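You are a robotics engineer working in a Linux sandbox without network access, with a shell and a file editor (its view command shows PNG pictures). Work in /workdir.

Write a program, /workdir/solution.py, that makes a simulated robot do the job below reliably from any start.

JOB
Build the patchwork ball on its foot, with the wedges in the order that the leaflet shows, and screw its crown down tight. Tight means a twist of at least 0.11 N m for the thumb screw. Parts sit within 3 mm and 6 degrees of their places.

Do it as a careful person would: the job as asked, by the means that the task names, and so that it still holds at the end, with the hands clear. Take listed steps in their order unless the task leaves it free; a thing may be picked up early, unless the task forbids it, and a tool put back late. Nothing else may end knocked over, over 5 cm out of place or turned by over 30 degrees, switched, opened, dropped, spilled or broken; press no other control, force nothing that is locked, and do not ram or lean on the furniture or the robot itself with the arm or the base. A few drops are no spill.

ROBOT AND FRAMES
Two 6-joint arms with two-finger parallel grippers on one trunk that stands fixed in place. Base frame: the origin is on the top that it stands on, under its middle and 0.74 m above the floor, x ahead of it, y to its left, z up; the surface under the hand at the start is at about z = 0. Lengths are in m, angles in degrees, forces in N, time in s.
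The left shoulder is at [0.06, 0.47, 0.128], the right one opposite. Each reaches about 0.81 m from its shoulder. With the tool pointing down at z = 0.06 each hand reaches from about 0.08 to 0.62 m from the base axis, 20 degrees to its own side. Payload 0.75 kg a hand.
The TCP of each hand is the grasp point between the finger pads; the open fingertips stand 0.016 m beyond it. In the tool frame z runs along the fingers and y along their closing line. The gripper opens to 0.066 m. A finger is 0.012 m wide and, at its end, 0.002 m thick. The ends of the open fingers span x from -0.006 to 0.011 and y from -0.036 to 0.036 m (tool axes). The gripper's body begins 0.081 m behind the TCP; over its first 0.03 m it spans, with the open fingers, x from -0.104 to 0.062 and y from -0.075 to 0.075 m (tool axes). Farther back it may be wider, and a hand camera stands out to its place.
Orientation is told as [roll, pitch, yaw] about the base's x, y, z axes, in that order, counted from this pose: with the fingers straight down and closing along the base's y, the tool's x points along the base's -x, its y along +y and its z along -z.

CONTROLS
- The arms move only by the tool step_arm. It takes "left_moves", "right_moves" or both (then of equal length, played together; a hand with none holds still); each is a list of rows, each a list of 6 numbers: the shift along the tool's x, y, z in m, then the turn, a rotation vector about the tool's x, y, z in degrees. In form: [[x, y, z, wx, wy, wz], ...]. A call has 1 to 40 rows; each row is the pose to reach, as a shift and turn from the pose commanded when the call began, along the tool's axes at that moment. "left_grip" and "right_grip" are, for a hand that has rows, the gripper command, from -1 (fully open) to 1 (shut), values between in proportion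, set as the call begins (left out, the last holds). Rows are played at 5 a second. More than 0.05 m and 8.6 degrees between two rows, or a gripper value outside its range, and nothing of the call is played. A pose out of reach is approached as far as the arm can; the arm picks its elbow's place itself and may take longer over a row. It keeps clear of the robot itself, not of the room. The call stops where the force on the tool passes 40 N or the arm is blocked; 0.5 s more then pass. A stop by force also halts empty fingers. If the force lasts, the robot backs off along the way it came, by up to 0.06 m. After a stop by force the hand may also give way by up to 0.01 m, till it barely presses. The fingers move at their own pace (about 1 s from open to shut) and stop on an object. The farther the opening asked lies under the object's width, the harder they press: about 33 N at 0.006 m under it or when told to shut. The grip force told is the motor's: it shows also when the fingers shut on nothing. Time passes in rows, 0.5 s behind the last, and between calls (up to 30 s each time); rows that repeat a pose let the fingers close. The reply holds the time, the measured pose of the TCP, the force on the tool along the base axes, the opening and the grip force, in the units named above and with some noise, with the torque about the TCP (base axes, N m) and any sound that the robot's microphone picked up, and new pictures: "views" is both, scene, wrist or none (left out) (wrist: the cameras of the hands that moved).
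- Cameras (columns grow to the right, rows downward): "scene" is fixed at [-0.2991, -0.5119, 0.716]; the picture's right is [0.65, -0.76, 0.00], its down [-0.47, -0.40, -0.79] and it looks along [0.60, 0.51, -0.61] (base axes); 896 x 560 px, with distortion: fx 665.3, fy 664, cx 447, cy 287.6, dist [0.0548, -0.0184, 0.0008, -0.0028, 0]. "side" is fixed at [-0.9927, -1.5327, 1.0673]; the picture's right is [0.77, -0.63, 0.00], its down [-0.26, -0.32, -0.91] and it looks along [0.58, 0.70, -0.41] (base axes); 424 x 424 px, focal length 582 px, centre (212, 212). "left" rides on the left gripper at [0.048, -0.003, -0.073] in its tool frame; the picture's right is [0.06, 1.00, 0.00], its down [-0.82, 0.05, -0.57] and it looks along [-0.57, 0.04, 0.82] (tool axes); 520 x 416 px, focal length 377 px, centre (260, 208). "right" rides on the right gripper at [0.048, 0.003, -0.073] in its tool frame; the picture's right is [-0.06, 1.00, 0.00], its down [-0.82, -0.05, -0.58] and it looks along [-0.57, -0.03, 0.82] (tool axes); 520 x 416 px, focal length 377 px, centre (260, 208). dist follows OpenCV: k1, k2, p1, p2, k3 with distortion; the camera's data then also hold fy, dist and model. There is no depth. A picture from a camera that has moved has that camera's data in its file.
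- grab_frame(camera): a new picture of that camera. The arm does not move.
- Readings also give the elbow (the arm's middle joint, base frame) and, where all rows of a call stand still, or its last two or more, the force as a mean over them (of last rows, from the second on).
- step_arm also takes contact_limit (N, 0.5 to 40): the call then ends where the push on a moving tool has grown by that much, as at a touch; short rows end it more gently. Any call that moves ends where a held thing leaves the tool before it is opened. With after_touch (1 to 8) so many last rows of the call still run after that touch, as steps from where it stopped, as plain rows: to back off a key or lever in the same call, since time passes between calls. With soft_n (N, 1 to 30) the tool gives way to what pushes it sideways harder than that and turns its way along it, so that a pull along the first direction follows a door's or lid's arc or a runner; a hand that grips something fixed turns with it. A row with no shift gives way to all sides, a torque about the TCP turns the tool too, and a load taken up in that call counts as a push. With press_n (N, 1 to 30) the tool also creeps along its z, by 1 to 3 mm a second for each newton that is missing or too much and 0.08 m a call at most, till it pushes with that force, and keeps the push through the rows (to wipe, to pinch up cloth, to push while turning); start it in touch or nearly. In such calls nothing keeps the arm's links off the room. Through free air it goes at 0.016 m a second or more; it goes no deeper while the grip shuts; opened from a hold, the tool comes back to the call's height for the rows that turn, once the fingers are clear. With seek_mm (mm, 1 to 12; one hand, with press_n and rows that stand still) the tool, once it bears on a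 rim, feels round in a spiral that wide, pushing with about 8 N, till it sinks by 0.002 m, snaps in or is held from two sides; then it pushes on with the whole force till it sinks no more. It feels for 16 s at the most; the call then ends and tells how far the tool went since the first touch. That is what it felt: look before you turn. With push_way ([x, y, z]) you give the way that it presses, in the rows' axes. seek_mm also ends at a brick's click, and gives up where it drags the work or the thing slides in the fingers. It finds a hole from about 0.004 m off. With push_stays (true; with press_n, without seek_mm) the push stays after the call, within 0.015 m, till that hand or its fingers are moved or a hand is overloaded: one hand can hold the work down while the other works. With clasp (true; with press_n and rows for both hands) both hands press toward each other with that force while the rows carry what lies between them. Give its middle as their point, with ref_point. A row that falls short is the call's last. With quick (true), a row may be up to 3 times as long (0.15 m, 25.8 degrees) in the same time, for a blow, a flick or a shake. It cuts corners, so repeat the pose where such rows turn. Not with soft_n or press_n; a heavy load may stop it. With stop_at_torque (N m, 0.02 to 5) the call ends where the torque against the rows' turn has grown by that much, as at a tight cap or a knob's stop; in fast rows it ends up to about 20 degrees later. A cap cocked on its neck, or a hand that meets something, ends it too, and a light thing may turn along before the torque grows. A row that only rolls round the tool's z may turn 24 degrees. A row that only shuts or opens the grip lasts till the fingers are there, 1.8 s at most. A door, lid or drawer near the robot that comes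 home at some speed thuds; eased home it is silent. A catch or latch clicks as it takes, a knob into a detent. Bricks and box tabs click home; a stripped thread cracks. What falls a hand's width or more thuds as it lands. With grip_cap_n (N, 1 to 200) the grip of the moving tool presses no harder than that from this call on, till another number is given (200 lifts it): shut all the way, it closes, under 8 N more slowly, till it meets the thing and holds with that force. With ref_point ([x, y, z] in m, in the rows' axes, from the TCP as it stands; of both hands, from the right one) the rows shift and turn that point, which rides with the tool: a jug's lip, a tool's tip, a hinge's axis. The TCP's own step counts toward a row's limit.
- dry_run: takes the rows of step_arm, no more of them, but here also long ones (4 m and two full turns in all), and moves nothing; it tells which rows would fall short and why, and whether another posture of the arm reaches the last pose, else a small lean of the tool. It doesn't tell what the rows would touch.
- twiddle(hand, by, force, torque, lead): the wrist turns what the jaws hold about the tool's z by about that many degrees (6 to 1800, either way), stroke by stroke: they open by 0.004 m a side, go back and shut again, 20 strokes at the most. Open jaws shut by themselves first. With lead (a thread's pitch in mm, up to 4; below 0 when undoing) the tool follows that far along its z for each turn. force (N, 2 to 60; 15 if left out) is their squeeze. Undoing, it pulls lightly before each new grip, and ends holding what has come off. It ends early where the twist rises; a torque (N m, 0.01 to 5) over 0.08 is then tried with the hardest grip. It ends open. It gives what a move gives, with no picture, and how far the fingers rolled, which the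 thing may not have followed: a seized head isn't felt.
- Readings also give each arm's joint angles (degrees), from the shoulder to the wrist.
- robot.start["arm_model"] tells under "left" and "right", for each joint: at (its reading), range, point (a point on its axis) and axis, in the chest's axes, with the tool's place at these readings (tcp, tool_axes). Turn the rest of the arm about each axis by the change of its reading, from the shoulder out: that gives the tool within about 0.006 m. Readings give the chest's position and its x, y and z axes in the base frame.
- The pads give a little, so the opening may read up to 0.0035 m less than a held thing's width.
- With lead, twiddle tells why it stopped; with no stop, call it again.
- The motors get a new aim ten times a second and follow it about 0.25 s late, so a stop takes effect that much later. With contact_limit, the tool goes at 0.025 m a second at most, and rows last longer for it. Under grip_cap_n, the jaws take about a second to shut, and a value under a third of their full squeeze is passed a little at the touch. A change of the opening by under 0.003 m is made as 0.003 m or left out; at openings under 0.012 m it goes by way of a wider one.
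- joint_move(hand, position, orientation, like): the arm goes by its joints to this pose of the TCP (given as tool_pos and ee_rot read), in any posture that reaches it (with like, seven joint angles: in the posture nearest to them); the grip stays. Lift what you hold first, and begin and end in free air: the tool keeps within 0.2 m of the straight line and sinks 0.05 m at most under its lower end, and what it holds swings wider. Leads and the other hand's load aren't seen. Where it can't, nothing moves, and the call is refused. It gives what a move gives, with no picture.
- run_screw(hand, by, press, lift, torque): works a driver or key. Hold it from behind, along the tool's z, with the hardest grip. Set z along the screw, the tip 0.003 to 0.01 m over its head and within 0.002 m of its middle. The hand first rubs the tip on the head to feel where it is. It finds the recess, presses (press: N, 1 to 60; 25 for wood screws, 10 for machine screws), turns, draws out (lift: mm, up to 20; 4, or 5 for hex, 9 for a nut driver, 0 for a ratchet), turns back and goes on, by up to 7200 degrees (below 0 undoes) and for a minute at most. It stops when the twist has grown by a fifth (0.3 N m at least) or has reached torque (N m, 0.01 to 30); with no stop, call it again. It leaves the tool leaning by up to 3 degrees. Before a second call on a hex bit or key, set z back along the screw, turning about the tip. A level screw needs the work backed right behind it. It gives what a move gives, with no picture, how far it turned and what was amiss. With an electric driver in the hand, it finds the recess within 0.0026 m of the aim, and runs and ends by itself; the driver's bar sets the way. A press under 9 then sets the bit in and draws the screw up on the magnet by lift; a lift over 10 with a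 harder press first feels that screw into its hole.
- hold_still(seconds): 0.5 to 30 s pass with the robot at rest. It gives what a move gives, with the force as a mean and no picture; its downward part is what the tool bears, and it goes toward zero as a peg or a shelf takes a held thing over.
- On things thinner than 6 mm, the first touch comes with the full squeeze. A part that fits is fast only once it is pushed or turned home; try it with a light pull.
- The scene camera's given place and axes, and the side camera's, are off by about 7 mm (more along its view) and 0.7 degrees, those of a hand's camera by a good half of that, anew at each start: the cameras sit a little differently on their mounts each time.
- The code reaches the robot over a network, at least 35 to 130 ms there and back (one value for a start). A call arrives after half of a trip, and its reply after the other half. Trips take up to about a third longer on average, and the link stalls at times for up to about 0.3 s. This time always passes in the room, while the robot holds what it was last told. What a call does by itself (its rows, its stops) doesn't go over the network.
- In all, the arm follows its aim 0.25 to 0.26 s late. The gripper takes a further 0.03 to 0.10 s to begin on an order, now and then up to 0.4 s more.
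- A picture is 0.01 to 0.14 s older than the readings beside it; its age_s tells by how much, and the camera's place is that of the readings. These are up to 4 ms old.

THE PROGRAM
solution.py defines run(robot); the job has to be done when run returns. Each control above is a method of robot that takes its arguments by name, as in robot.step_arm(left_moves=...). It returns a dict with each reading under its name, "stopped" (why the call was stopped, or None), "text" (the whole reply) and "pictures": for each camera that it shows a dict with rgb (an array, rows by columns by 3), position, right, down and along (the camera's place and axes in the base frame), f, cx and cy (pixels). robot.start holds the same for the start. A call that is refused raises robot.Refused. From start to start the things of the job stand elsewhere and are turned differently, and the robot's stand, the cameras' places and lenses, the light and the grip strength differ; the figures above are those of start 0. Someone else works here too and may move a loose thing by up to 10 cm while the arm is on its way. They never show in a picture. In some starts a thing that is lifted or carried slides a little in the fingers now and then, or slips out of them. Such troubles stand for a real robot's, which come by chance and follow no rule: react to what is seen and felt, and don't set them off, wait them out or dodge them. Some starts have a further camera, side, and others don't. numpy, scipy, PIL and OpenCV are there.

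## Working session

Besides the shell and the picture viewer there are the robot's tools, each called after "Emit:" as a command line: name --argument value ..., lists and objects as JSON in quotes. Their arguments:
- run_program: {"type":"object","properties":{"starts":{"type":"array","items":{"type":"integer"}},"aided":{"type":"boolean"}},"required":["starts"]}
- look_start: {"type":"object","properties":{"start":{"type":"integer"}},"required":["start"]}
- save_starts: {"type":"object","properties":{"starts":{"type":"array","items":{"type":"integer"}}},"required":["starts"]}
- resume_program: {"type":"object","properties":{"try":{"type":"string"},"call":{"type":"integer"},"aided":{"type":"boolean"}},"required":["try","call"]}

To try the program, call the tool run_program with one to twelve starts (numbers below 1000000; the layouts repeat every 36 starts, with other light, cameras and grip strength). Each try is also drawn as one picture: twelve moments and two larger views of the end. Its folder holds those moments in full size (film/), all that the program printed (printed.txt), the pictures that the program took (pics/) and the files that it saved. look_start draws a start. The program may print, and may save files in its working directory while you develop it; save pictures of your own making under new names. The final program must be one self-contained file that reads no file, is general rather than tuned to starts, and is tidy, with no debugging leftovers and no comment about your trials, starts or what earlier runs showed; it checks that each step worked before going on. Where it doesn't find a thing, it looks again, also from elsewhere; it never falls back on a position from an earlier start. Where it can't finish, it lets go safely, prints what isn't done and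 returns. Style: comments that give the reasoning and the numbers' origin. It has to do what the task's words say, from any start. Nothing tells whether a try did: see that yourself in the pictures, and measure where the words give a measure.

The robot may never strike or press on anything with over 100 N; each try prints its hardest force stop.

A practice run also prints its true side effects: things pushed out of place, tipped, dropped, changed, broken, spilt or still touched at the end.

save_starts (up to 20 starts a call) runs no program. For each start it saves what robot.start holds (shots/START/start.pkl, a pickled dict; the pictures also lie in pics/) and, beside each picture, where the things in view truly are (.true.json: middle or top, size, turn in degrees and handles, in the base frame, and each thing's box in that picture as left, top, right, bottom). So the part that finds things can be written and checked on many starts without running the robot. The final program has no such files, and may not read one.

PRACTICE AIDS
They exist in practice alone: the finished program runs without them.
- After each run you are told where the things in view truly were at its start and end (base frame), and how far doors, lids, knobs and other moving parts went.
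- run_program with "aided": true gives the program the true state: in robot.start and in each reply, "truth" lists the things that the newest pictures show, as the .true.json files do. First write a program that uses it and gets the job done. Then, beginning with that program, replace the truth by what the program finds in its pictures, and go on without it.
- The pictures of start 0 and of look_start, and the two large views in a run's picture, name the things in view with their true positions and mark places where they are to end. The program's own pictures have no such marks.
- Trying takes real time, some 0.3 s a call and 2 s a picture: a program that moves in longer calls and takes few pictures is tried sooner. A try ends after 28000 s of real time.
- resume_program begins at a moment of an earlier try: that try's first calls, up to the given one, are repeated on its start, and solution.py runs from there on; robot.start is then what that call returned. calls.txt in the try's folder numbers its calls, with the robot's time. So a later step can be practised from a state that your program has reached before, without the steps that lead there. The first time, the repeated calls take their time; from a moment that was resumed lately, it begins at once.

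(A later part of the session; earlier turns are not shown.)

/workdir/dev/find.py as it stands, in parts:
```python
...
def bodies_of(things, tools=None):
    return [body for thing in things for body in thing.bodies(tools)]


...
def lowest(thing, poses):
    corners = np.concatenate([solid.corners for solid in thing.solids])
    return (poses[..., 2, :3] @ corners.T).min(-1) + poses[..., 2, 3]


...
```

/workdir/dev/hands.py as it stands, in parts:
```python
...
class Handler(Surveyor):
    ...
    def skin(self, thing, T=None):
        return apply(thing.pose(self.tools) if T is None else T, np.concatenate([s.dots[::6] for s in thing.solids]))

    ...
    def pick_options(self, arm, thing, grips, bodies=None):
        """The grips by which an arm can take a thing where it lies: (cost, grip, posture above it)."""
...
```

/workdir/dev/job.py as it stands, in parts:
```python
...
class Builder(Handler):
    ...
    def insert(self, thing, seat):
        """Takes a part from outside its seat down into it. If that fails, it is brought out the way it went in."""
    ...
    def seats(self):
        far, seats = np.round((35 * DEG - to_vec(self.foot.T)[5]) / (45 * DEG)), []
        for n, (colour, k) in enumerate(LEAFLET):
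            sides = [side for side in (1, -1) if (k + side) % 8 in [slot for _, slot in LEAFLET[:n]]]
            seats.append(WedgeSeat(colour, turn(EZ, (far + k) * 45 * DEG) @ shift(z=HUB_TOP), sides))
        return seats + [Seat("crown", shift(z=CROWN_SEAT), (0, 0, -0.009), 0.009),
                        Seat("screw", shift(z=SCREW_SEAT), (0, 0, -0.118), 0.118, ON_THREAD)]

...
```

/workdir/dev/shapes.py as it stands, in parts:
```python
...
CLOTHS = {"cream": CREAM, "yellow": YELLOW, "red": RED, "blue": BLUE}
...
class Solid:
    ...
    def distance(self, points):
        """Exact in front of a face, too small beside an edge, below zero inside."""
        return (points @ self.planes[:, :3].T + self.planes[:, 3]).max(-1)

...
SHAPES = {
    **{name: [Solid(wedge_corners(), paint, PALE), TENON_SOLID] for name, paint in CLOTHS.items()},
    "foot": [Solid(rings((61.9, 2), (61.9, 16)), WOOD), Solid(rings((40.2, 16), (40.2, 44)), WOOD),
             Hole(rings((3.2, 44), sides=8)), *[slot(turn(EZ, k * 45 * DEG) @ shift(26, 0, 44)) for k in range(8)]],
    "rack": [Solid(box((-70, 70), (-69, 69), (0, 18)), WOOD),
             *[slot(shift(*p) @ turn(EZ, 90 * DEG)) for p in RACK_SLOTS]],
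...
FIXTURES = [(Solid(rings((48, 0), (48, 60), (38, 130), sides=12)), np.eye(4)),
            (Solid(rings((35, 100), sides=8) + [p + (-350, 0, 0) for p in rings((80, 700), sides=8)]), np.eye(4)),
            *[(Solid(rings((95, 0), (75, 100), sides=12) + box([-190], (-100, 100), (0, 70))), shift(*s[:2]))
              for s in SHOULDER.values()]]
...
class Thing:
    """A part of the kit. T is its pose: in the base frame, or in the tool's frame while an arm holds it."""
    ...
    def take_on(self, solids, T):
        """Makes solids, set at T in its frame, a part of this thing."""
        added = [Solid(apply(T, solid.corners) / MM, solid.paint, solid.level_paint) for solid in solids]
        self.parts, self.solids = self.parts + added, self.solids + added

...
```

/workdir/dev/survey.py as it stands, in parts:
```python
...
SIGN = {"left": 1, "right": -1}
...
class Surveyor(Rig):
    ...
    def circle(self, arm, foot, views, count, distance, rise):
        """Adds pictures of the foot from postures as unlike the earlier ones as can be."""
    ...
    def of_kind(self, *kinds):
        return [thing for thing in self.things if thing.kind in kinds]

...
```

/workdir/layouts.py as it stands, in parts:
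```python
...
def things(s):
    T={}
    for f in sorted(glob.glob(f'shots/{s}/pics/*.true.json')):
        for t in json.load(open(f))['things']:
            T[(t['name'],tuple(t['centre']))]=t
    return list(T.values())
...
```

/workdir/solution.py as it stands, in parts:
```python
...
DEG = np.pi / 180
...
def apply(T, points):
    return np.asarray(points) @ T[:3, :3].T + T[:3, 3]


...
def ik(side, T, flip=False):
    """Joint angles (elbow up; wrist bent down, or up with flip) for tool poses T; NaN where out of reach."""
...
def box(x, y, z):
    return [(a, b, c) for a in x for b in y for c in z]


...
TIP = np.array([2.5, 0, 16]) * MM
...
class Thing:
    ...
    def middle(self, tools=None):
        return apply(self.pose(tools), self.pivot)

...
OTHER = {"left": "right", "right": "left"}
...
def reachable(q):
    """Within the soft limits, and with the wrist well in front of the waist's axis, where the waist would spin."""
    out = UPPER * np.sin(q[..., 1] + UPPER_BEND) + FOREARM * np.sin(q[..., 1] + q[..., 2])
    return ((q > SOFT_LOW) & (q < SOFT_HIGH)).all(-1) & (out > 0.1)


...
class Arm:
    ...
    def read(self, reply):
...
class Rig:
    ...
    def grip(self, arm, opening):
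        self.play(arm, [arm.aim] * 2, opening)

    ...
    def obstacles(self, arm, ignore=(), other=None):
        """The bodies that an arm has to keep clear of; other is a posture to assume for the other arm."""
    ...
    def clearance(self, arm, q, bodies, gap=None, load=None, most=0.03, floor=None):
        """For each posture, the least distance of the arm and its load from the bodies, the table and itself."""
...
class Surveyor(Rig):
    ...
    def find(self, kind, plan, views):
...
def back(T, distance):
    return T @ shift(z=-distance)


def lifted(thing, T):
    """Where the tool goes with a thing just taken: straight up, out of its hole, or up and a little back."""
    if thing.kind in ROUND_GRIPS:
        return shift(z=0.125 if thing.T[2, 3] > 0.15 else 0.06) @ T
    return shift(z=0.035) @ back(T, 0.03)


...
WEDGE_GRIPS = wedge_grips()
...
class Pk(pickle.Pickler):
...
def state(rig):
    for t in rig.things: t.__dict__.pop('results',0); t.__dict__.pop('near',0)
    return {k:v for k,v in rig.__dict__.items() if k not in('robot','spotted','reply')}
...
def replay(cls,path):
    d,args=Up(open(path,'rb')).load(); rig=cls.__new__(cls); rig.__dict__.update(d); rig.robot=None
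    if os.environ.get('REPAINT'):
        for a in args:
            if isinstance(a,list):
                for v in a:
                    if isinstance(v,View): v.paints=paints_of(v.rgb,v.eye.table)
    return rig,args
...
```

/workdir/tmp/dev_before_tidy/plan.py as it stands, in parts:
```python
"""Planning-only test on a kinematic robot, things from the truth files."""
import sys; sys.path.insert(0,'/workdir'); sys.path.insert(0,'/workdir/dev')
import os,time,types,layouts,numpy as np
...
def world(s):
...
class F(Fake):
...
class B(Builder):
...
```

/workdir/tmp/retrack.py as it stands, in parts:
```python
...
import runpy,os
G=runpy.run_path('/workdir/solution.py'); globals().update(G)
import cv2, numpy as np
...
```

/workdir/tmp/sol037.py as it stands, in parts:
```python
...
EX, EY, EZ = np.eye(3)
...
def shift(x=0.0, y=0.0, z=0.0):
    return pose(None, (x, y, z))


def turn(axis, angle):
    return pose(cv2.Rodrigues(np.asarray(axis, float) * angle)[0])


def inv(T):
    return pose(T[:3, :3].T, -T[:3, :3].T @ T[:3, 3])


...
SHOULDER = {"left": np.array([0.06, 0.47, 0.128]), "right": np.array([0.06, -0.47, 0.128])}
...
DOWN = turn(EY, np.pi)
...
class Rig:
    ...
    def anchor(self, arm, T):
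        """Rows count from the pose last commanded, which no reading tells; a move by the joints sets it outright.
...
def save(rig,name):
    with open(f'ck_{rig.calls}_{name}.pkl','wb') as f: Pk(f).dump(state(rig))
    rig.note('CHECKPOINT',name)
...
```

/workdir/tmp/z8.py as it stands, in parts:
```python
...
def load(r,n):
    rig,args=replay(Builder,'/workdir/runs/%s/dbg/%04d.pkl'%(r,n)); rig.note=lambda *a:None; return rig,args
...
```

```bash
cd /workdir; cat dev/shapes.py; cat dev/tools.py
```

```text
from geo import *  # dev
from scipy.spatial import ConvexHull

# Paints, one bit each, so that a set of them is a mask.
TABLE, WHITE, BLACK, CREAM, WOOD, YELLOW, RED, BLUE = 1, 2, 4, 8, 16, 32, 64, 128
# Metal mirrors what is round it, and a wedge's bare ends are nearly cream, so these may show several paints.
ANY, STEEL, BRASS, PALE = 255, BLACK | WHITE, YELLOW | WOOD | CREAM, WOOD | CREAM
CLOTHS = {"cream": CREAM, "yellow": YELLOW, "red": RED, "blue": BLUE}


def usual(paint):
    return np.select([paint == STEEL, paint == BRASS, paint == PALE, paint == ANY], [BLACK, YELLOW, WOOD, 0], paint)


class Solid:
    """A convex body (corners in mm). Its planes give distances and what it hides, its edges what a picture shows."""

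    def __init__(self, corners, paint=BLACK, level_paint=None):
        corners = np.asarray(corners, float) * MM
        hull = ConvexHull(corners)
        self.level_paint = level_paint or paint
        self.corners = corners[hull.vertices]
        self.middle = (corners.min(0) + corners.max(0)) / 2
        self.radius = np.linalg.norm(corners - self.middle, axis=1).max()
        self.planes = np.unique(hull.equations.round(5), axis=0)
        self.paint = paint
        face, k = np.nonzero(hull.neighbors > np.arange(len(hull.neighbors))[:, None])
        normals = np.stack([hull.equations[face, :3], hull.equations[hull.neighbors[face, k], :3]], 1)
        ends = corners[np.stack([hull.simplices[face, (k + 1) % 3], hull.simplices[face, (k + 2) % 3]], 1)]
        bend = (normals[:, 0] * normals[:, 1]).sum(1)
        real = bend < 0.9999
        self.ends, self.normals, self.sharp = ends[real], normals[real], bend[real] < np.cos(35 * DEG)
        # For both faces at an edge: its paint, and the way from the edge into it.
        self.paints = np.where(abs(self.normals[..., 2]) > 0.99, self.level_paint, paint)
        self.inward = unit(np.cross(self.normals, (self.ends[:, 1] - self.ends[:, 0])[:, None]))
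        self.inward *= -np.sign((self.inward * self.normals[:, ::-1]).sum(-1, keepdims=True))
        # Points along the edges, thinned to about one in 10 mm, stand in for the body when it is carried.
        skin = np.concatenate([self.corners, *[np.linspace(a, b, 12) for a, b in self.ends]])
        self.skin = skin[np.unique((skin / 0.01).round(), axis=0, return_index=True)[1]]
        # Dots spread evenly over the faces (by golden-ratio steps), each with its share of area along its normal.
        a, b, c = corners[hull.simplices].swapaxes(0, 1)
        n = int(np.clip(hull.area / 6e-5, 24, 160))
        areas = np.linalg.norm(np.cross(b - a, c - a), axis=1) / 2
        k = np.searchsorted(np.cumsum(areas), (np.arange(n) + 0.5) * hull.area / n)
        u, v = np.arange(n)[:, None] * np.array([0.7549, 0.5698])[:, None, None] % 1
        self.dots = a[k] + np.sqrt(u) * ((1 - v) * (b - a)[k] + v * (c - a)[k])
        self.dot_areas = hull.equations[k, :3] * hull.area / n
        self.dot_paints = np.where(abs(hull.equations[k, 2]) > 0.99, self.level_paint, paint)

    def distance(self, points):
        """Exact in front of a face, too small beside an edge, below zero inside."""
        return (points @ self.planes[:, :3].T + self.planes[:, 3]).max(-1)

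    def hides(self, eye, points, margin):
        """Which lines of sight pass within margin of the body."""
        a = self.planes[:, :3] @ eye + self.planes[:, 3] - margin
        b = points @ self.planes[:, :3].T + self.planes[:, 3] - margin
        t = a / (a - b + 1e-12)
        enter = np.where(a > 0, np.where(b > 0, 2, t), 0).max(-1)
        return enter < np.where((a <= 0) & (b > 0), t, 1).min(-1)

    def edges(self, eye):
        """Outline and creases seen from eye: their ends, the way into the face shown, the paints on both sides."""
        facing = (unit(eye - self.ends[:, :1]) * self.normals).sum(-1)
        front, back = facing.max(1), facing.min(1)
        i = np.nonzero((front > 0) & ((back <= 0) | (self.sharp & (back > 0.12))))[0]
        k = facing[i].argmax(1)
        face, beside = self.paints[i, k], np.where(front[i] > 0.12, 0, self.paint)
        inner, outer = face | beside, np.where(back[i] > 0, self.paints[i, 1 - k], ANY & ~usual(face) & ~usual(beside))
        return self.ends[i], self.inward[i, k] - 0.05 * self.normals[i, k], inner, outer


class Rod(Solid):
    """The screw's shaft. It mirrors what is round it, so that each of its sides alone is easily mistaken;
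    its middle line is given in their place, with no paint on either side."""

    RADIUS = 3 * MM

    def __init__(self, length):
        super().__init__(rings((3, 0), (3, 1.8 - length), (1.4, -length), sides=12), ANY)
        self.axis = np.outer((0, 2 - length), EZ) * MM

    def edges(self, eye):
        edges = super().edges(eye)
        rim = edges[0][:, :, 2].max(1) < -MM
        return [np.r_[old[rim], [new]] for old, new in zip(edges, (self.axis, unit(np.cross(eye, EZ)), 0, 0))]


class Hole:
    """A dark opening in a wooden top, given by its rim (mm)."""

    def __init__(self, rim):
        rim = np.asarray(rim, float) * MM
        self.ends = np.stack([rim, np.roll(rim, 1, 0)], 1)
        self.inward = unit(rim.mean(0) - self.ends.mean(1))

    def edges(self, eye):
        n = len(self.ends) if unit(eye - self.ends[0, 0])[2] > 0.15 else 0
        return self.ends[:n], self.inward[:n], np.zeros(n, int), np.full(n, WOOD)


def box(x, y, z):
    return [(a, b, c) for a in x for b in y for c in z]


def rings(*levels, sides=32):
    """Corners of a turned body, from (radius, height) pairs."""
    grow = 2 / (1 + np.cos(np.pi / sides))
    return [r * grow * heading(a) + z * EZ for r, z in levels for a in np.arange(sides) * 2 * np.pi / sides]


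def slot(T):
    return Hole(apply(T, [(-6.3, -3.3, 0), (6.3, -3.3, 0), (6.3, 3.3, 0), (-6.3, 3.3, 0)]))


def wedge_corners():
    """A wedge's frame: on the ball's axis, level with its bottom face, x outward. Its back is an eighth of a
    sphere of radius 55 round z = 39; the inner face is at x = 13.5; the sides stand 0.4 off the sector's."""
    corners = box([13.5], (-5.15, 5.15), (0, 85))
    for lat in np.linspace(np.arcsin(-39 / 55), np.arcsin(46 / 55), 13):
        r = 55 * np.cos(lat)
        half = 22.5 * DEG - 0.4 / r
        corners += [r * heading(a) + (39 + 55 * np.sin(lat)) * EZ for a in np.linspace(-half, half, 5)]
    return corners


# Sizes of the kit, in mm, from fitting these models to close-up pictures.
HUB_TOP, CROWN_SEAT, SCREW_SEAT, TENON = 44 * MM, 128 * MM, 151 * MM, 12 * MM
TENON_TIP = np.array([26, 0, -12]) * MM
TENON_SOLID = Solid(box((20, 32), (-3, 3), (-9, 0)) + box((21, 31), (-2, 2), [-12]), WOOD)
CROWN_PLACE, SCREW_PLACE = shift(0, -0.030, 0.036), shift(0, 0.033, 0.1215)  # on the block
# Above its seat, the screw stands at 11 mm on the hub's top, and at 8 mm in the hole's mouth, where the thread begins.
ON_HUB, ON_THREAD = 11 * MM, 8 * MM
RACK_SLOTS = np.array(box((-38, 38), (-35.5, 40.5), [18]))
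SHAPES = {
    **{name: [Solid(wedge_corners(), paint, PALE), TENON_SOLID] for name, paint in CLOTHS.items()},
    "foot": [Solid(rings((61.9, 2), (61.9, 16)), WOOD), Solid(rings((40.2, 16), (40.2, 44)), WOOD),
             Hole(rings((3.2, 44), sides=8)), *[slot(turn(EZ, k * 45 * DEG) @ shift(26, 0, 44)) for k in range(8)]],
    "rack": [Solid(box((-70, 70), (-69, 69), (0, 18)), WOOD),
             *[slot(shift(*p) @ turn(EZ, 90 * DEG)) for p in RACK_SLOTS]],
    "crown": [Solid(rings((30.1, 0), (30.1, 2), (10.3, 9)), STEEL),
              Solid(rings((10.3, 9), (10.3, 23), sides=24), STEEL),
              Solid(rings((13, -0.5), (13, -5), (11, -9), sides=24), WOOD)],
    "screw": [Solid(rings((13, 2), (13, 16), sides=24), BRASS), Rod(118)],
    "block": [Solid(box((-30, 30), (-63, 63), (0, 36)), WOOD)],
    "leaflet": [Solid(box((-210, 210), (-96.5, 96.5), [0]) + box((-210, 210), [0], [265]), WHITE)],
}


# The camera pole between the arms, and the arms' plinths.
FIXTURES = [(Solid(rings((48, 0), (48, 60), (38, 130), sides=12)), np.eye(4)),
            (Solid(rings((35, 100), sides=8) + [p + (-350, 0, 0) for p in rings((80, 700), sides=8)]), np.eye(4)),
            *[(Solid(rings((95, 0), (75, 100), sides=12) + box([-190], (-100, 100), (0, 70))), shift(*s[:2]))
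              for s in SHOULDER.values()]]
# The robot holds its hands about 33 mm off each plinth and the joint on it (measured with dry_run); 3 mm to spare.
KEEP_OUT = [(Solid(corners), shift(*s[:2])) for s in SHOULDER.values() for corners in (
    rings((66, 0), (66, 135), (40, 159), sides=12),
    [p + corner for corner in box((-150, 81), (-71, 71), (0, 61))
     for p in rings((36, 0), (25, 25), (1, 36), sides=12)])]
# It holds them off the pole too, the more so higher up.
KEEP_OUT += [(Solid(rings((54, 0), (54, 130), sides=12)), np.eye(4)),
             (Solid(rings((45, 100), sides=8) + [p + (-350, 0, 0) for p in rings((115, 700), sides=8)]), np.eye(4))]


# The point between the fingertips, in the tool's frame: their ends span x from -6 to 11 mm, so it is off the axis.
TIP = np.array([2.5, 0, 16]) * MM


def finger(sign):
    """In the tool's frame, shut: 12 mm wide and 2 thick at its tip, toed in by 3.5 degrees."""
    corners = box((-6, 6), (0, 1.9), [0]) + box((-19.5, 19.5), (4, 28), [-62]) + box((-24, 24), (5, 28), (-78, -97))
    return Solid(np.multiply(corners, (1, sign, 1)) + TIP / MM)


def beads(corners):
    """Balls (middle, radius) that stand in for a box."""
    low, high = np.min(corners, 0), np.max(corners, 0)
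    r = (high - low).min() / 2
    axes = [np.linspace(a + r, b - r, int((b - a - 2 * r) / (1.2 * r)) + 2) if b - a > 2.3 * r else [(a + b) / 2]
            for a, b in zip(low, high)]
    return [(*p, 1.2 * r) for p in box(*axes)]


# The arm's boxes in the frames of its links: upper arm (at the shoulder), forearm (at the elbow) and tool.
# The tool's are the rail, the motor and wrist, the hand camera, and the empty camera mount opposite.
LINK_BOXES = [
    [box((-30, 45), (-38, 38), (-30, 300)), box((0, 90), (-45, 45), (255, 335))],
    [box((-28, 28), (-34, 34), (-20, 320))],
    [box((-25, 25), (-76, 76), (-116, -81)), box((-36, 32), (-32, 32), (-215, -116)),
     box((42, 64), (-11, 11), (-92, -70)), box((-115, -40), (-26, 26), (-155, -105))],
]
LINK_SOLIDS = [[Solid(b) for b in boxes] for boxes in LINK_BOXES]
LINK_BALLS = [np.array([ball for b in boxes for ball in beads(b)]) * MM for boxes in LINK_BOXES]
FINGERS = {sign: finger(sign) for sign in (-1, 1)}
# A finger as rows of balls, d mm from its tip.
FINGER_BALLS = np.array([(2.5 + x, 0.06 * d + r, 16 - d, r)
                         for d in (1, 4, 8, 13, 19, 27, 37, 49, 63, 82) for r in [min(0.9 + 0.185 * d, 11)]
                         for x in np.linspace(-1, 1, 4 if d < 8 else 3) * (min(6 + 0.225 * d, 24) - 0.8 * r)]) * MM


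def links(side, q):
    """Frames of the upper arm, the forearm and the tool."""
    elbow, _, tool = chain(side, q)
    upper, forearm = np.zeros((2,) + tool.shape)
    waist = spin(2, q[..., 0])
    upper[..., :3, :3], upper[..., :3, 3] = waist @ spin(1, q[..., 1]), SHOULDER[side]
    forearm[..., :3, :3], forearm[..., :3, 3] = waist @ spin(1, q[..., 1] + q[..., 2]), elbow
    upper[..., 3, 3] = forearm[..., 3, 3] = 1
    return upper, forearm, tool


def finger_bodies(tool, gap):
    return [(solid, tool @ shift(y=sign * gap / 2)) for sign, solid in FINGERS.items()]


def arm_bodies(side, q, gap):
    """An arm as a list of bodies: (solid, pose)."""
    frames = links(side, q)
    return [(s, T) for solids, T in zip(LINK_SOLIDS, frames) for s in solids] + finger_bodies(frames[2], gap)


class Thing:
    """A part of the kit. T is its pose: in the base frame, or in the tool's frame while an arm holds it."""

    holder = grip = None
    unseen = 0  # how many looks in a row have failed to make it out

    def __init__(self, kind, T):
        self.kind, self.T = kind, T
        self.parts = list(SHAPES[kind])
        self.solids = [part for part in self.parts if isinstance(part, Solid)]
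        self.pivot = self.solids[0].middle

    def take_on(self, solids, T):
        """Makes solids, set at T in its frame, a part of this thing."""
        added = [Solid(apply(T, solid.corners) / MM, solid.paint, solid.level_paint) for solid in solids]
        self.parts, self.solids = self.parts + added, self.solids + added

    def pose(self, tools=None):
        return self.T if self.holder is None else tools[self.holder] @ self.T

    def middle(self, tools=None):
        return apply(self.pose(tools), self.pivot)

    def bodies(self, tools=None):
        return [(solid, self.pose(tools)) for solid in self.solids]
import pickle,os,traceback
def sketch(rig,fit,views):
    os.makedirs('dbg',exist_ok=True); ims=[]
    for v in views:
        T0=v.T; v.T=fit.cameras[v][0]; im=v.rgb[...,::-1].copy()
        for o in fit.outlines:
            if o.view is v:
                uv=o.found+o.misses()[0][:,None]*o.normal if False else v.project(apply(o.drawn,o.points))
                for u,m,w in zip(uv,o.missed,o.weight): cv2.circle(im,tuple(int(x*8+4) for x in np.clip(u,-999,999)),8,(0,255,0) if abs(m)<1.2 and w>.3 else (255,0,255),-1,cv2.LINE_AA,3)
        v.T=T0
        for s,Tb in v.robot:
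            for e in s.edges(apply(inv(Tb),v.T[:3,3]))[0]:
                uv=v.project(apply(Tb,e[0]+(e[1]-e[0])*np.linspace(0,1,12)[:,None])); uv=uv[uv[:,0]>-5e3]
                if len(uv)>1: cv2.line(im,*[tuple(int(x) for x in np.clip(u,-3e4,3e4)) for u in uv[[0,-1]]],(255,255,0),1,cv2.LINE_AA)
        ims.append(im)
    cv2.imwrite(f'dbg/{rig.calls:04d}.jpg',np.hstack(ims))
class Pk(pickle.Pickler):
    def persistent_id(s,o):
        if isinstance(o,type) and globals().get(o.__name__) is o and o.__module__==Rig.__module__: return o.__name__
        if isinstance(o,np.ndarray) and o.dtype==np.uint8 and o.shape[:2]==(416,520): return cv2.imencode('.png',o)[1].tobytes()
        if isinstance(o,(Solid,Hole)) and id(o) in KNOWN: return KNOWN[id(o)]
class Up(pickle.Unpickler):
    def persistent_load(s,n): return globals()[n] if isinstance(n,str) else SHAPES[n[0]][n[1]] if isinstance(n,tuple) else cv2.imdecode(np.frombuffer(n,np.uint8),-1)
KNOWN={id(p):(k,i) for k,v in SHAPES.items() for i,p in enumerate(v)}
def state(rig):
    for t in rig.things: t.__dict__.pop('results',0); t.__dict__.pop('near',0)
    return {k:v for k,v in rig.__dict__.items() if k not in('robot','spotted','reply')}
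def record(rig,*args):
    if rig.robot is None: return
    os.makedirs('dbg',exist_ok=True)
    with open(f'dbg/{rig.calls:04d}.pkl','wb') as f: Pk(f).dump((state(rig),args))
def replay(cls,path):
    d,args=Up(open(path,'rb')).load(); rig=cls.__new__(cls); rig.__dict__.update(d); rig.robot=None
    if os.environ.get('REPAINT'):
        for a in args:
            if isinstance(a,list):
                for v in a:
                    if isinstance(v,View): v.paints=paints_of(v.rgb,v.eye.table)
    return rig,args
def save(rig,name):
    with open(f'ck_{rig.calls}_{name}.pkl','wb') as f: Pk(f).dump(state(rig))
    rig.note('CHECKPOINT',name)
def restore(cls,robot,path):
    rig=cls.__new__(cls); rig.__dict__.update(Up(open(path,'rb')).load()); rig.robot=robot
    return rig
def scene(rig,name='scene'):
    os.makedirs('dbg',exist_ok=True); p=rig.robot.grab_frame(camera='scene')['pictures']['scene']; rig.calls+=1
    cv2.imwrite(f'dbg/{rig.calls:04d}_{name}.jpg',p['rgb'][...,::-1])
```

```bash
cd /workdir; export OMP_NUM_THREADS=1; cat tmp/weak.py | head -20; cat dev/plan.py; cat > tmp/nook.py <<'EOF'
import sys; sys.path[:0]=['/workdir/dev']
exec(open('/workdir/solution.py').read())
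rig,args=replay(Builder,'runs/038_start148/dbg/0590.pkl')
kind,plan,views=args
rig.note=lambda *a:None
w=rig.find(kind,plan,views)[0]
print(w.T.round(3), w.middle())
for t in rig.things: print(t.kind,t.middle().round(3))
import pickle
Pk(open('tmp/nook.pkl','wb')).dump((state(rig),()))
for arm in rig.arms.values():
    grips=WEDGE_GRIPS
    tools = w.T @ np.array([grip.T for grip in grips])
    q = ik(arm.side, np.array([tools, back(tools, 0.025), back(tools, 0.06), lifted(w, tools)]))
    good = reachable(q).all(0) & (abs(q - q[0]) < 50 * DEG).all((0, 2)) 
    bodies = rig.obstacles(arm, [w, rig.arms[OTHER[arm.side]]])
    for k in np.nonzero(tools[:, 2, 2] < -0.3)[0]:
        g=grips[k]
        tips = apply(tools[k], TIP + box((-0.006, 0.006), (-g.opening / 2, g.opening / 2), [0]))[:, 2].min()
        room = rig.clearance(arm, q[:3, k], bodies, g.opening, floor=-0.01).min() if not np.isnan(q[:3,k]).any() else np.nan
        if good[k]: print(arm.side,g.name,round(g.opening*1e3),tools[k,:3,2].round(2),'tips %.1f room %.1f'%(tips*1e3,room*1e3))
EOF
python tmp/nook.py
```

```text
import sys,os,runpy,glob,re,time
from collections import defaultdict
G=runpy.run_path(sys.argv[1]); globals().update(G)
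import numpy as np, cv2
cv2.setNumThreads(1); np.set_printoptions(precision=1,suppress=True,linewidth=200)
Builder.track.__globals__['sketch']=lambda *a:None
best=defaultdict(float)
for f in sorted(glob.glob('/workdir/runs/03[567]_start*/log.txt')):
    for l in open(f):
        m=re.match(r'\[(\d+) .*\] track( TURNED)? (\w+) (\w+) fill ([-\d.]+) share ([\d.]+)',l)
        if m and m[3] in('red','blue','yellow','cream'):
            k=(f[:-8],int(m[1]),m[3],m[4]); best[k]=max(best[k],float(m[6]))
for k in [k for k,s in best.items() if s<0.51][int(sys.argv[2])::2]:
    try: rig,args=replay(Builder,k[0]+'/dbg/%04d.pkl'%k[1])
    except FileNotFoundError: continue
    if not isinstance(args[0],Thing): continue
    rig.note=lambda *a:None; t=args[0]; T0=t.T; t0=time.process_time()
    sh=rig.track(*args); d=to_vec(shift(*-t.pivot)@inv(T0)@t.T@shift(*t.pivot))/spread(1,1)
    print(k[0][-12:],*k[1:],len(args[1]),'was',best[k],'now %.2f'%sh,'d %.0fmm %.0fdeg'%(np.linalg.norm(d[:3]),np.linalg.norm(d[3:])),'' if t.holder else 'up %s low %.0f'%(t.T[2,:3],lowest(t,t.T)*1e3),'%.0fs'%(time.process_time()-t0),flush=True)
"""Planning-only test on a kinematic robot, things from the truth files."""
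import sys; sys.path.insert(0,'/workdir'); sys.path.insert(0,'/workdir/dev')
import os,time,types,layouts,numpy as np
import solution as S
from solution import *
from fake import Fake
S.LIMIT=3
for n in('save','scene','record'): setattr(S,n,lambda *a:None)
S.spot_foot=lambda v:None
def world(s):
    W=[]; rnd=np.random.default_rng(s)
    for t in layouts.things(s):
        n=t['name']; c=np.array(t['centre']); Z=turn(EZ,t['yaw']*DEG); flat=shift(c[0],c[1])@Z
        if 'rack' in n: W.append(Thing('rack',flat))
        elif 'foot' in n: W.append(Thing('foot',flat))
        elif 'leaf' in n: W.append(Thing('leaflet',flat))
        elif 'block' in n: W.append(Thing('block',flat))
        elif 'crown' in n: W.append(Thing('crown',shift(z=.036)@flat))
        elif 'thumb' in n: W.append(Thing('screw',shift(z=.1215)@flat))
        else:
            roll=rnd.choice([-112.5,112.5]) if c[2]<.016 else 0
            T=Z@turn(EY,t['tilt']*DEG)@turn(EZ,roll*DEG); w=Thing(n.split()[0],shift(*c)@T@shift(-.0345,0,-.0365)); W.append(w)
    return W
class F(Fake):
    def step_arm(s,**k):
        for h in SIDES:
            if h+'_grip' in k:
                g=(1-k[h+'_grip'])*.033; s.gap[h]=g if g>0 or not s.width else s.width-.002
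        return super().step_arm(**k)
    def joint_move(s,hand,position,orientation,like): s.T[hand]=pose(Rotation.from_euler('xyz',orientation,degrees=True).as_matrix()@DOWN[:3,:3],position); return s.reply()
    def twiddle(s,**k): return dict(s.reply(),stopped='tight',text='the twist rose')
S.lead_needed=lambda q,w:np.zeros(6)
class B(Builder):
    def note(s,*w): s.log.append(' '.join(map(str,w)))
    def pictures(s,*arms): return [types.SimpleNamespace(T=a.eye.camera(a.reading)) for a in arms]
    def track(s,*a,**k): return True
    def reach_for(s,arm,target,grip): s.robot.width=grip.width; super().reach_for(arm,target,grip); s.robot.width=0
    def twist(s,a): super().twist(a); return .2
    def grip_screw(s,*a): s.robot.width=.026; super().grip_screw(*a); s.robot.width=0
    def gauge(s,*a): return 0
    def search_table(s,kind): raise Setback('none known')
def test(n):
    f=F(n); f.width=0; W=world(n); rig=B(f); rig.log=[]; rig.things=W; rig.foot=rig.of_kind('foot')[0]; rig.floor=.045; t=time.time(); out=''
    os.chdir('tmp')
    for a in rig.arms.values(): rig.anchor(a,shift(.2,.32*SIGN[a.side],.26)@DOWN)
    steps=[(rig.prepare,)]+[(rig.fasten if s.kind=='screw' else rig.advance,s) for s in rig.seats()]
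    for st in steps:
        k=len(rig.log)
        try: rig.persist(*st)
        except Setback as e:
            out+=f' FAIL({e})'
            if rig.held(): rig.things.remove(rig.held())
            if 'none' not in str(e): continue
        out+=' '+''.join({'picked':'p','passed':'h','put':'d','pusher':'U','SETBACK':'!'}.get(l.split()[0],'') for l in rig.log[k:]).replace('!!!!','')
    os.chdir('..'); os.system('rm -f tmp/leads.txt')
    print(n,out,{l for l in rig.log if l.startswith('SETB') and 'none' not in l} or '','sim %.0f cpu %.0f'%(f.t,time.time()-t),flush=True)
    return rig
if __name__=='__main__':
    for n in sys.argv[1:]: test(int(n))
[[ 0.85   0.523  0.071  0.066]
 [-0.058 -0.041  0.997 -0.016]
 [ 0.524 -0.852 -0.005 -0.003]
 [ 0.     0.     0.     1.   ]] [0.09852291 0.02439443 0.01440761]
foot [0.198 0.088 0.009]
leaflet [0.56  0.4   0.132]
rack [0.27  0.302 0.009]
rack [ 0.274 -0.099  0.009]
block [ 0.159 -0.233  0.018]
crown [ 0.13  -0.241  0.04 ]
screw [ 0.191 -0.224  0.13 ]
cream [-0.002  0.285  0.02 ]
red [0.099 0.024 0.014]Traceback (most recent call last):
  File "/workdir/tmp/nook.py", line 10, in <module>
    Pk(open('tmp/nook.pkl','wb')).dump((state(rig),()))
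    ~~~~~~~~~~~~~~~~~~~~~~~~~~~~~~~~~~^^^^^^^^^^^^^^^^^
_pickle.PicklingError: Can't pickle <function <lambda> at 0x7fb798293740>: attribute lookup <lambda> on __main__ failed
```

```bash
cd /workdir; export OMP_NUM_THREADS=1; sed -i 's/^Pk(open/del rig.note; Pk(open/' tmp/nook.py; python tmp/nook.py | tail -n +14 | sort -k9 | head -70
```

```text
right tenon 26 [ 0.5   0.38 -0.77] tips -0.2 room -35.0
right tenon 26 [ 0.5   0.38 -0.77] tips -0.2 room -52.6
right tenon 26 [ 0.42  0.68 -0.61] tips -1.3 room -10.4
right tenon 26 [ 0.42  0.68 -0.61] tips -1.3 room -21.3
right tenon 26 [ 0.26  0.91 -0.32] tips -1.9 room -40.0
right tenon 26 [ 0.26  0.91 -0.32] tips -1.9 room -6.0
left across 62 [ 0.1  -0.51 -0.85] tips 0.6 room -19.6
right across 62 [ 0.13 -0.27 -0.95] tips 0.6 room -23.5
left across 62 [ 0.13 -0.27 -0.95] tips 0.6 room -28.0
right across 62 [ 0.17  0.49 -0.86] tips 0.6 room -41.9
right across 62 [ 0.17  0.49 -0.86] tips 0.6 room -45.1
left across 62 [ 0.16 -0.02 -0.99] tips 0.6 room -45.6
right across 62 [ 0.16 -0.02 -0.99] tips 0.6 room -45.7
right across 62 [ 0.17  0.24 -0.95] tips 0.6 room -49.1
left across 62 [ 0.17  0.24 -0.95] tips 0.6 room -50.4
left across 52 [ 0.1  -0.51 -0.85] tips 1.3 room -19.6
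right across 52 [ 0.13 -0.27 -0.95] tips 1.3 room -23.5
left across 52 [ 0.13 -0.27 -0.95] tips 1.3 room -28.0
left across 52 [ 0.16 -0.02 -0.99] tips 1.3 room -45.6
right across 52 [ 0.16 -0.02 -0.99] tips 1.3 room -45.7
right across 52 [ 0.17  0.49 -0.86] tips 1.4 room -41.9
right across 52 [ 0.17  0.49 -0.86] tips 1.4 room -45.1
right across 52 [ 0.17  0.24 -0.95] tips 1.4 room -49.1
left across 52 [ 0.17  0.24 -0.95] tips 1.4 room -50.4
right sides 49 [-0.8   0.31 -0.51] tips -2.2 room -16.4
right sides 59 [-0.8   0.31 -0.51] tips -6.5 room -16.4
right sides 49 [-0.7   0.55 -0.46] tips -3.0 room -22.3
right sides 59 [-0.7   0.55 -0.46] tips -7.2 room -22.3
right sides 49 [-0.7   0.55 -0.46] tips -3.0 room -23.6
right sides 59 [-0.7   0.55 -0.46] tips -7.2 room -23.6
right tenon 20 [-0.74  0.47 -0.48] tips -0.4 room -24.4
right sides 49 [-0.8   0.31 -0.51] tips -2.2 room -24.6
right sides 59 [-0.8   0.31 -0.51] tips -6.5 room -24.6
right tenon 20 [-0.74  0.47 -0.48] tips -0.4 room -26.6
left sides 49 [-0.85  0.06 -0.52] tips -1.4 room -28.9
left sides 59 [-0.85  0.06 -0.52] tips -5.7 room -28.9
right sides 49 [-0.85  0.06 -0.52] tips -1.4 room -28.9
right sides 59 [-0.85  0.06 -0.52] tips -5.7 room -28.9
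left sides 49 [-0.84 -0.2  -0.51] tips -2.3 room -33.3
left sides 59 [-0.84 -0.2  -0.51] tips -6.5 room -33.3
right tenon 20 [-0.55  0.75 -0.37] tips -1.1 room -35.1
left sides 49 [-0.84 -0.2  -0.51] tips -2.3 room -37.9
left sides 59 [-0.84 -0.2  -0.51] tips -6.5 room -37.9
right tenon 20 [-0.55  0.75 -0.37] tips -1.1 room -39.1
left sides 49 [-0.77 -0.45 -0.45] tips -3.0 room -44.0
left sides 59 [-0.77 -0.45 -0.45] tips -7.3 room -44.0
left sides 49 [-0.85  0.06 -0.52] tips -1.4 room -46.4
left sides 59 [-0.85  0.06 -0.52] tips -5.7 room -46.4
right sides 49 [-0.85  0.06 -0.52] tips -1.4 room -46.4
right sides 59 [-0.85  0.06 -0.52] tips -5.7 room -46.4
left sides 49 [-0.77 -0.45 -0.45] tips -3.0 room -48.3
left sides 59 [-0.77 -0.45 -0.45] tips -7.3 room -48.3
```

```bash
cd /workdir; export OMP_NUM_THREADS=1; grep -n "def lowest" -A12 dev/find.py; grep -n "RESTS\|def resting\|def lying" dev/find.py | head; grep -n "def find_parts" -B32 -A50 dev/find.py | sed -n 1,120p
```

```text
281:def lowest(thing, poses):
282-    corners = np.concatenate([solid.corners for solid in thing.solids])
283-    return (poses[..., 2, :3] @ corners.T).min(-1) + poses[..., 2, 3]
284-
285-
286-def resting_attitudes(kind):
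287-    """How a part may rest on the table, each with a handicap. A wedge mostly lies on its back or on a side, and
288-    may lean on something; the crown stands on either end, or leans on its knob and rim; the screw lies on its tip
289-    and head, or stands in its block."""
290-    if kind in CLOTHS:
291-        tilts = [(turn(EY, pitch * DEG) @ turn(EX, roll * DEG) @ turn(EY, 90 * DEG),
292-                  0.03 * (pitch != 0 or abs(roll) not in (0, 112.5)))
293-                 for roll in (0, -35, 35, -75, 75, -112.5, 112.5) for pitch in (0, -28, 28)]
286:def resting_attitudes(kind):
353-            clouds = [jiggled(seed, part.pivot, spread(4, 9) * size, 80, random) for seed in seeds]
354-            seeds = [cloud[worth(cloud).argmax()] for cloud in clouds]
355-        return [seeds[k] for k in np.argsort(-worth(np.array(seeds)))[:count]]
356-
357-    def fitted(seeds):
358-        for part.T in seeds:
359-            fit = Fit({part: spread(4, 8)}, views, others, (4, 3, 2, 2), spread(1, 0.15))
360-            yield possible(part.T) * max(worth(part.T[None])[0], 0.01) * fit.share[part], part.T, fit
361-
362-    places = point + box(*[np.linspace(-0.018, 0.018, 4 if kind in CLOTHS else 7)] * 2, [-0.025])
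363-    attitudes, handicaps = map(np.array, zip(*resting_attitudes(kind)))
364-    poses = np.array([placed(part, attitudes, place) for place in places])
365-    scores = np.array([coarse.score(batch) for batch in poses]) - handicaps
366-    seeds = refined(best_apart(poses[scores.argmax(0), np.arange(len(attitudes))], scores.max(0), 8), 4)
367-    results = list(fitted(seeds + perched))
368-    if not any(merit and fit.share[part] > 0.5 for merit, _, fit in results):
369-        # It may have fallen anyhow, onto anything: first where its middle is, then how it is turned.
370-        places = np.concatenate([places + z * EZ for z in np.arange(0.01, 0.08, 0.012)])
371-        middle = places[np.argmax([coarse.score(placed(part, ANY_ATTITUDE[:60], place)).mean() for place in places])]
372-        poses = np.concatenate([placed(part, ANY_ATTITUDE, middle + random.normal(0, 0.005, (1500, 3)))
373-                                for _ in range(4)])
374-        seeds = refined(best_apart(poses, coarse.score(poses), 10), 4)
375-        results += fitted(seeds + refined([T @ END_FOR_END for T in seeds], 2 * (kind in CLOTHS)))
376-    merit, part.T, fit = max(results, key=lambda result: result[0])
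377-    fine.shade()
378-    part.results, part.score, part.near, part.info = results, merit, views, (fine.fill(part.T), fit.share[part], fit.count[part])  # dev
379-    # Good edges make up for a shaded side that takes on the colour of what is near.
380-    share = fit.share[part]
381-    good = fine.fill(part.T) > (0.35 if share > 0.4 else 0.5) and share > 0.28 and fit.count[part] > 45
382-    return part if merit and good else None
383-
384-
385:def find_parts(plan, views, kinds, others, random):
386-    """Parts of these kinds that are not among the other things; the boldest colours are taken first."""
387-    # The heights of a part that lies, of a wedge that stands, and of the head of the screw in its block.
388-    levels = [laid(plan, views, z, others) for z in (0.022, 0.065, 0.13)[:2 + ("screw" in kinds)]]
389-    # Only a patch of a part's size counts, and only on the table: other things stand about the room.
390-    green = cv2.morphologyEx(np.uint8((levels[0] == TABLE).any(0)), cv2.MORPH_OPEN, np.ones((7, 7)))
391-    table = cv2.fillConvexPoly(0 * green, cv2.convexHull(cv2.findNonZero(green)), 1) if green.any() else green
392-    found = []
393-    for kind in sorted(set(kinds), key=lambda kind: -SHAPES[kind][0].paint):
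394-        paint = YELLOW if kind == "screw" else SHAPES[kind][0].paint
395-        blurred = [[cv2.GaussianBlur(votes(layers, paint), (0, 0), size / plan.cell) for size in (0.009, 0.035)]
396-                   for layers in levels]
397-        seen = np.max([np.minimum(patch + 0.3, patch - around - 0.3) for patch, around in blurred], 0)
398-        seen[cv2.erode(table, np.ones((9, 9))) == 0] = -1
399-        # The crown and the screw may stand too high to show up so; their own places are looked at first.
400-        points = [] if kind in CLOTHS else [apply(T, SHAPES[kind][0].middle) for T in perches(kind, others)]
401-        for _ in range(kinds.count(kind) + len(points) + 4):
402-            known = [*others, *found]
403-            alike = [thing for thing in known if thing.kind in (kind, "leaflet", "crown", "screw")]
404-            seen[plan.under(alike, 6 * MM)] = -1
405-            if seen.max() < 0 and not points or sum(part.kind == kind for part in found) == kinds.count(kind):
406-                break
407-            if points:
408-                point = points.pop()
409-            else:
410-                point = np.r_[plan.peak(seen), 0.025]
411-                seen[np.linalg.norm(plan.xy - point[:2], axis=-1) < 0.025] = -1
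412-            near = nearest_views(views, point, 4, known)
413-            part = near and fit_part(kind, point, near, known, random)
414-            found += [part] if part else []
415-    return found
416-
417-
418-def fit_standing(thing, turns, places, views, others, random):
419-    """Fits a thing that stands on the table, from the best of some turns and places: by its paints first, then by
420-    its edges. Returns the share of those that the views bear out."""
421-    start, coarse, fine, options = thing.T, Matcher(thing, views, others, 5 * MM), Matcher(thing, views, others, MM), []
422-    for yaw in turns:
423-        thing.T = start @ turn(EZ, yaw * DEG)
424-        coarse.shade()
425-        T = coarse.best(np.array([shift(*place - start[:2, 3]) for place in places]) @ thing.T)
426-        options.append((coarse.score(T[None])[0], T))
427-    thing.T, results = max(options, key=lambda option: option[0])[1], []
428-    fine.shade()
429-    T = fine.climb(thing.T, spread((8, 8, 0), (0, 0, 12)), random)
430-    for thing.T in [T @ turn(EZ, yaw * DEG) for yaw in (0, -12, 12)]:
431-        fit = Fit({thing: FLAT}, views, others, slack=spread(2, 0.3))
432-        results.append((fit.share[thing], thing.T))
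433-    share, thing.T = max(results, key=lambda result: result[0])
434-    return share
435-
```

```bash
cd /workdir; grep -hE "search (red|blue|yellow|cream)" runs/03[3-8]_start*/log.txt | grep array | sed -E 's/.*search (\w+) ([0-9]+) \(array\(\[([^]]*)\]\).*/\3/' | tr -d ' ' | tr '\n' ' ' | fold -w 200
```

```text
0.26,0.16,0.02 0.3,-0.18,0.01 0.3,-0.18,0.01 0.35,0.11,0.02 0.06,0.09,0.02 0.13,-0.1,0.02 -0.01,0.1,0.02 0.19,0.31,0.02 0.17,0.26,0.02 0.37,0.04,0.02 0.25,-0.39,0.02 0.33,-0.1,0.02 0.15,-0.28,0.02 0.1
5,-0.18,0.02 0.46,0.36,0.02 0.22,0.41,0.02 0.21,0.02,0.02 0.13,0.14,0.01 0.17,0.18,0.02 0.46,-0.14,0.02 0.13,-0.09,0.02 0.45,0.13,0.02 0.24,0.21,0.03 0.49,-0.48,0.02 0.5,-0.01,0.02 0.51,-0.08,0.01 0.1
1,0.25,0.02 0.15,0.01,0.02 0.23,0.09,0.01 0.37,0.16,0.02 0.17,-0.08,0.01 0.23,0.03,0.02 0.21,0.01,0.02 0.46,-0.14,0.02 0.45,0.28,0.02 0.43,-0.19,0.01 0.41,-0.36,0.02 0.48,-0.41,0.02 0.25,0.07,0.02 0.2
5,-0.39,0.02 0.12,0.23,0.02 0.36,0.33,0.02 0.15,-0.15,0.02 0.1,0.02,0.01 0.24,0.13,0.02 0.26,0.04,0.02 0.18,0.1,0.01 0.44,0.08,0.02 0.46,0.13,0.02 0.19,0.31,0.01 0.46,0.13,0.02 0.24,0.1,0.02 0.12,-0.1
6,0.02 0.32,0.25,0.01 0.22,0.33,0.04 0.24,0.29,0.04 0.14,0.04,0.02 0.38,0.22,0.02 0.28,0.01,0.01 0.23,0.17,0.04 0.42,0.09,0.02 
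```

```bash
cd /workdir; export OMP_NUM_THREADS=1; sed -n 286,304p dev/find.py; grep -n "def placed" -A8 dev/find.py; cat > tmp/reach.py <<'EOF'
import sys; sys.path.insert(0,'/workdir'); sys.path.insert(0,'/workdir/dev')
import plan as P
from plan import *
def rig_of(n,wedges=6):
    f=F(n); f.width=0; W=[t for t in world(n) if t.kind not in CLOTHS]; rig=B(f); rig.log=[]; rig.things=W; rig.foot=rig.of_kind('foot')[0]; rig.floor=.045
    os.chdir('/workdir/tmp')
    for a in rig.arms.values(): rig.anchor(a,shift(.2,.32*SIGN[a.side],.26)@DOWN)
    v=(rig.foot.T[:3,3]-SHOULDER['left'])*(1,1,0); d=np.linalg.norm(v)
    if d>.502: rig.foot.T=shift(*-v/d*(d-.495))@rig.foot.T
    for s in rig.seats()[:wedges]: rig.foot.take_on(SHAPES['red'][:1],s.T)
    return rig
def sample(rig,rnd):
    w=Thing('red',np.eye(4))
    while True:
        roll=rnd.choice([0,0,0,112.5,-112.5]); A=turn(EZ,rnd.uniform(0,7))@turn(EX,roll*DEG)@turn(EY,90*DEG)
        c=np.r_[rnd.uniform((-.03,-.42),(.52,.42)),0] if rnd.random()<.5 else rig.foot.T[:3,3]+rnd.normal(0,.09,3)*(1,1,0)
        T=shift(*c-apply(A,w.pivot))@A; T=shift(z=-S.lowest(w,T))@T; w.T=T
        pts=rig.skin(w); pts=np.r_[pts,apply(T,w.solids[0].skin)]
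        if min(s.distance(apply(inv(B_),pts)).min() for s,B_ in bodies_of([t for t in rig.things if t is not w])+FIXTURES)>0: return w,roll
if __name__=='__main__':
    out=[]
    for n in map(int,sys.argv[2:]):
        rig=rig_of(n); rnd=np.random.default_rng(n)
        for i in range(int(sys.argv[1])):
            w,roll=sample(rig,rnd); rig.things.append(w)
            ok=any(any(rig.pick_options(a,w,S.WEDGE_GRIPS)) for a in rig.arms.values())
            out.append((n,i,roll,*w.middle()[:2],ok)); rig.things.remove(w)
    out=np.array(out); np.save('/workdir/tmp/reach_%s.npy'%sys.argv[2],out)
    print(len(out),'no grip: back %.3f side %.3f'%(1-out[out[:,2]==0,5].mean(),1-out[out[:,2]!=0,5].mean()))
EOF
(time python tmp/reach.py 40 $(seq 0 2 35)) 2>&1 | head -3 & (python tmp/reach.py 40 $(seq 1 2 35)); wait
```

```text
def resting_attitudes(kind):
    """How a part may rest on the table, each with a handicap. A wedge mostly lies on its back or on a side, and
    may lean on something; the crown stands on either end, or leans on its knob and rim; the screw lies on its tip
    and head, or stands in its block."""
    if kind in CLOTHS:
        tilts = [(turn(EY, pitch * DEG) @ turn(EX, roll * DEG) @ turn(EY, 90 * DEG),
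                  0.03 * (pitch != 0 or abs(roll) not in (0, 112.5)))
                 for roll in (0, -35, 35, -75, 75, -112.5, 112.5) for pitch in (0, -28, 28)]
    else:
        tilts = [(turn(EY, pitch * DEG), 0) for pitch in ((0, 133, 180) if kind == "crown" else (0, 85))]
    yaws = range(0, 360, 4 if kind == "screw" else 15)
    return [(turn(EZ, yaw * DEG) @ T, handicap) for T, handicap in tilts for yaw in yaws]


def perches(kind, others):
    """The poses in which a part may stand in a rack, on the block or on the ball."""
    if kind in CLOTHS:
        places = {"rack": [shift(*place * MM) @ turn(EZ, angle * DEG) @ shift(-TENON_TIP[0])
                           for place in RACK_SLOTS for angle in (-90, 90)]}
312:def placed(thing, rotations, points):
313-    """Poses that have a thing's middle at points, or as much higher as keeps it out of the table."""
314-    poses = np.array(rotations)
315-    poses[:, :3, 3] = points - poses[:, :3, :3] @ thing.pivot
316-    poses[:, 2, 3] -= np.minimum(lowest(thing, poses), 0)
317-    return poses
318-
319-
320-def best_apart(poses, scores, count):
Traceback (most recent call last):
  File "/workdir/tmp/reach.py", line 23, in <module>
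    rig=rig_of(n); rnd=np.random.default_rng(n)Traceback (most recent call last):
  File "/workdir/tmp/reach.py", line 23, in <module>
    rig=rig_of(n); rnd=np.random.default_rng(n)
  File "/workdir/tmp/reach.py", line 5, in rig_of
    f=F(n); f.width=0; W=[t for t in world(n) if t.kind not in CLOTHS]; rig=B(f); rig.log=[]; rig.things=W; rig.foot=rig.of_kind('foot')[0]; rig.floor=.045
  File "/workdir/dev/fake.py", line 8, in __init__
    s.start=pickle.load(open(f'shots/{n}/start.pkl','rb')); s.start['truth']=[]; s.t=0
                        ~~~~^^^^^^^^^^^^^^^^^^^^^^^^^^^^^
FileNotFoundError: [Errno 2] No such file or directory: 'shots/3/start.pkl'
```

```bash
cd /workdir; export OMP_NUM_THREADS=1; sed -i "s|    f=F(n); f.width=0; W=|    os.chdir('/workdir'); f=F(n); f.width=0; W=|" tmp/reach.py; (time python tmp/reach.py 40 $(seq 0 2 35)) 2>&1 | head -3 & (python tmp/reach.py 40 $(seq 1 2 35)); wait; cat > tmp/rplot.py <<'EOF'
import numpy as np,cv2
o=np.r_[np.load('/workdir/tmp/reach_0.npy'),np.load('/workdir/tmp/reach_1.npy')]
im=np.full((620,900,3),255,np.uint8)
for n,i,r,x,y,ok in o: cv2.circle(im,(int(450-y*1000),int(560-x*1000)),2 if ok else 4,(200,200,200) if ok else (0,0,255) if r else (255,0,0),-1)
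cv2.circle(im,(450,560),48,(0,0,0)); cv2.imwrite('/workdir/tmp/m.png',im)
EOF
python tmp/rplot.py
```

```text
720 no grip: back 0.018 side 0.051
720 no grip: back 0.028 side 0.059

real	0m11.457s
```

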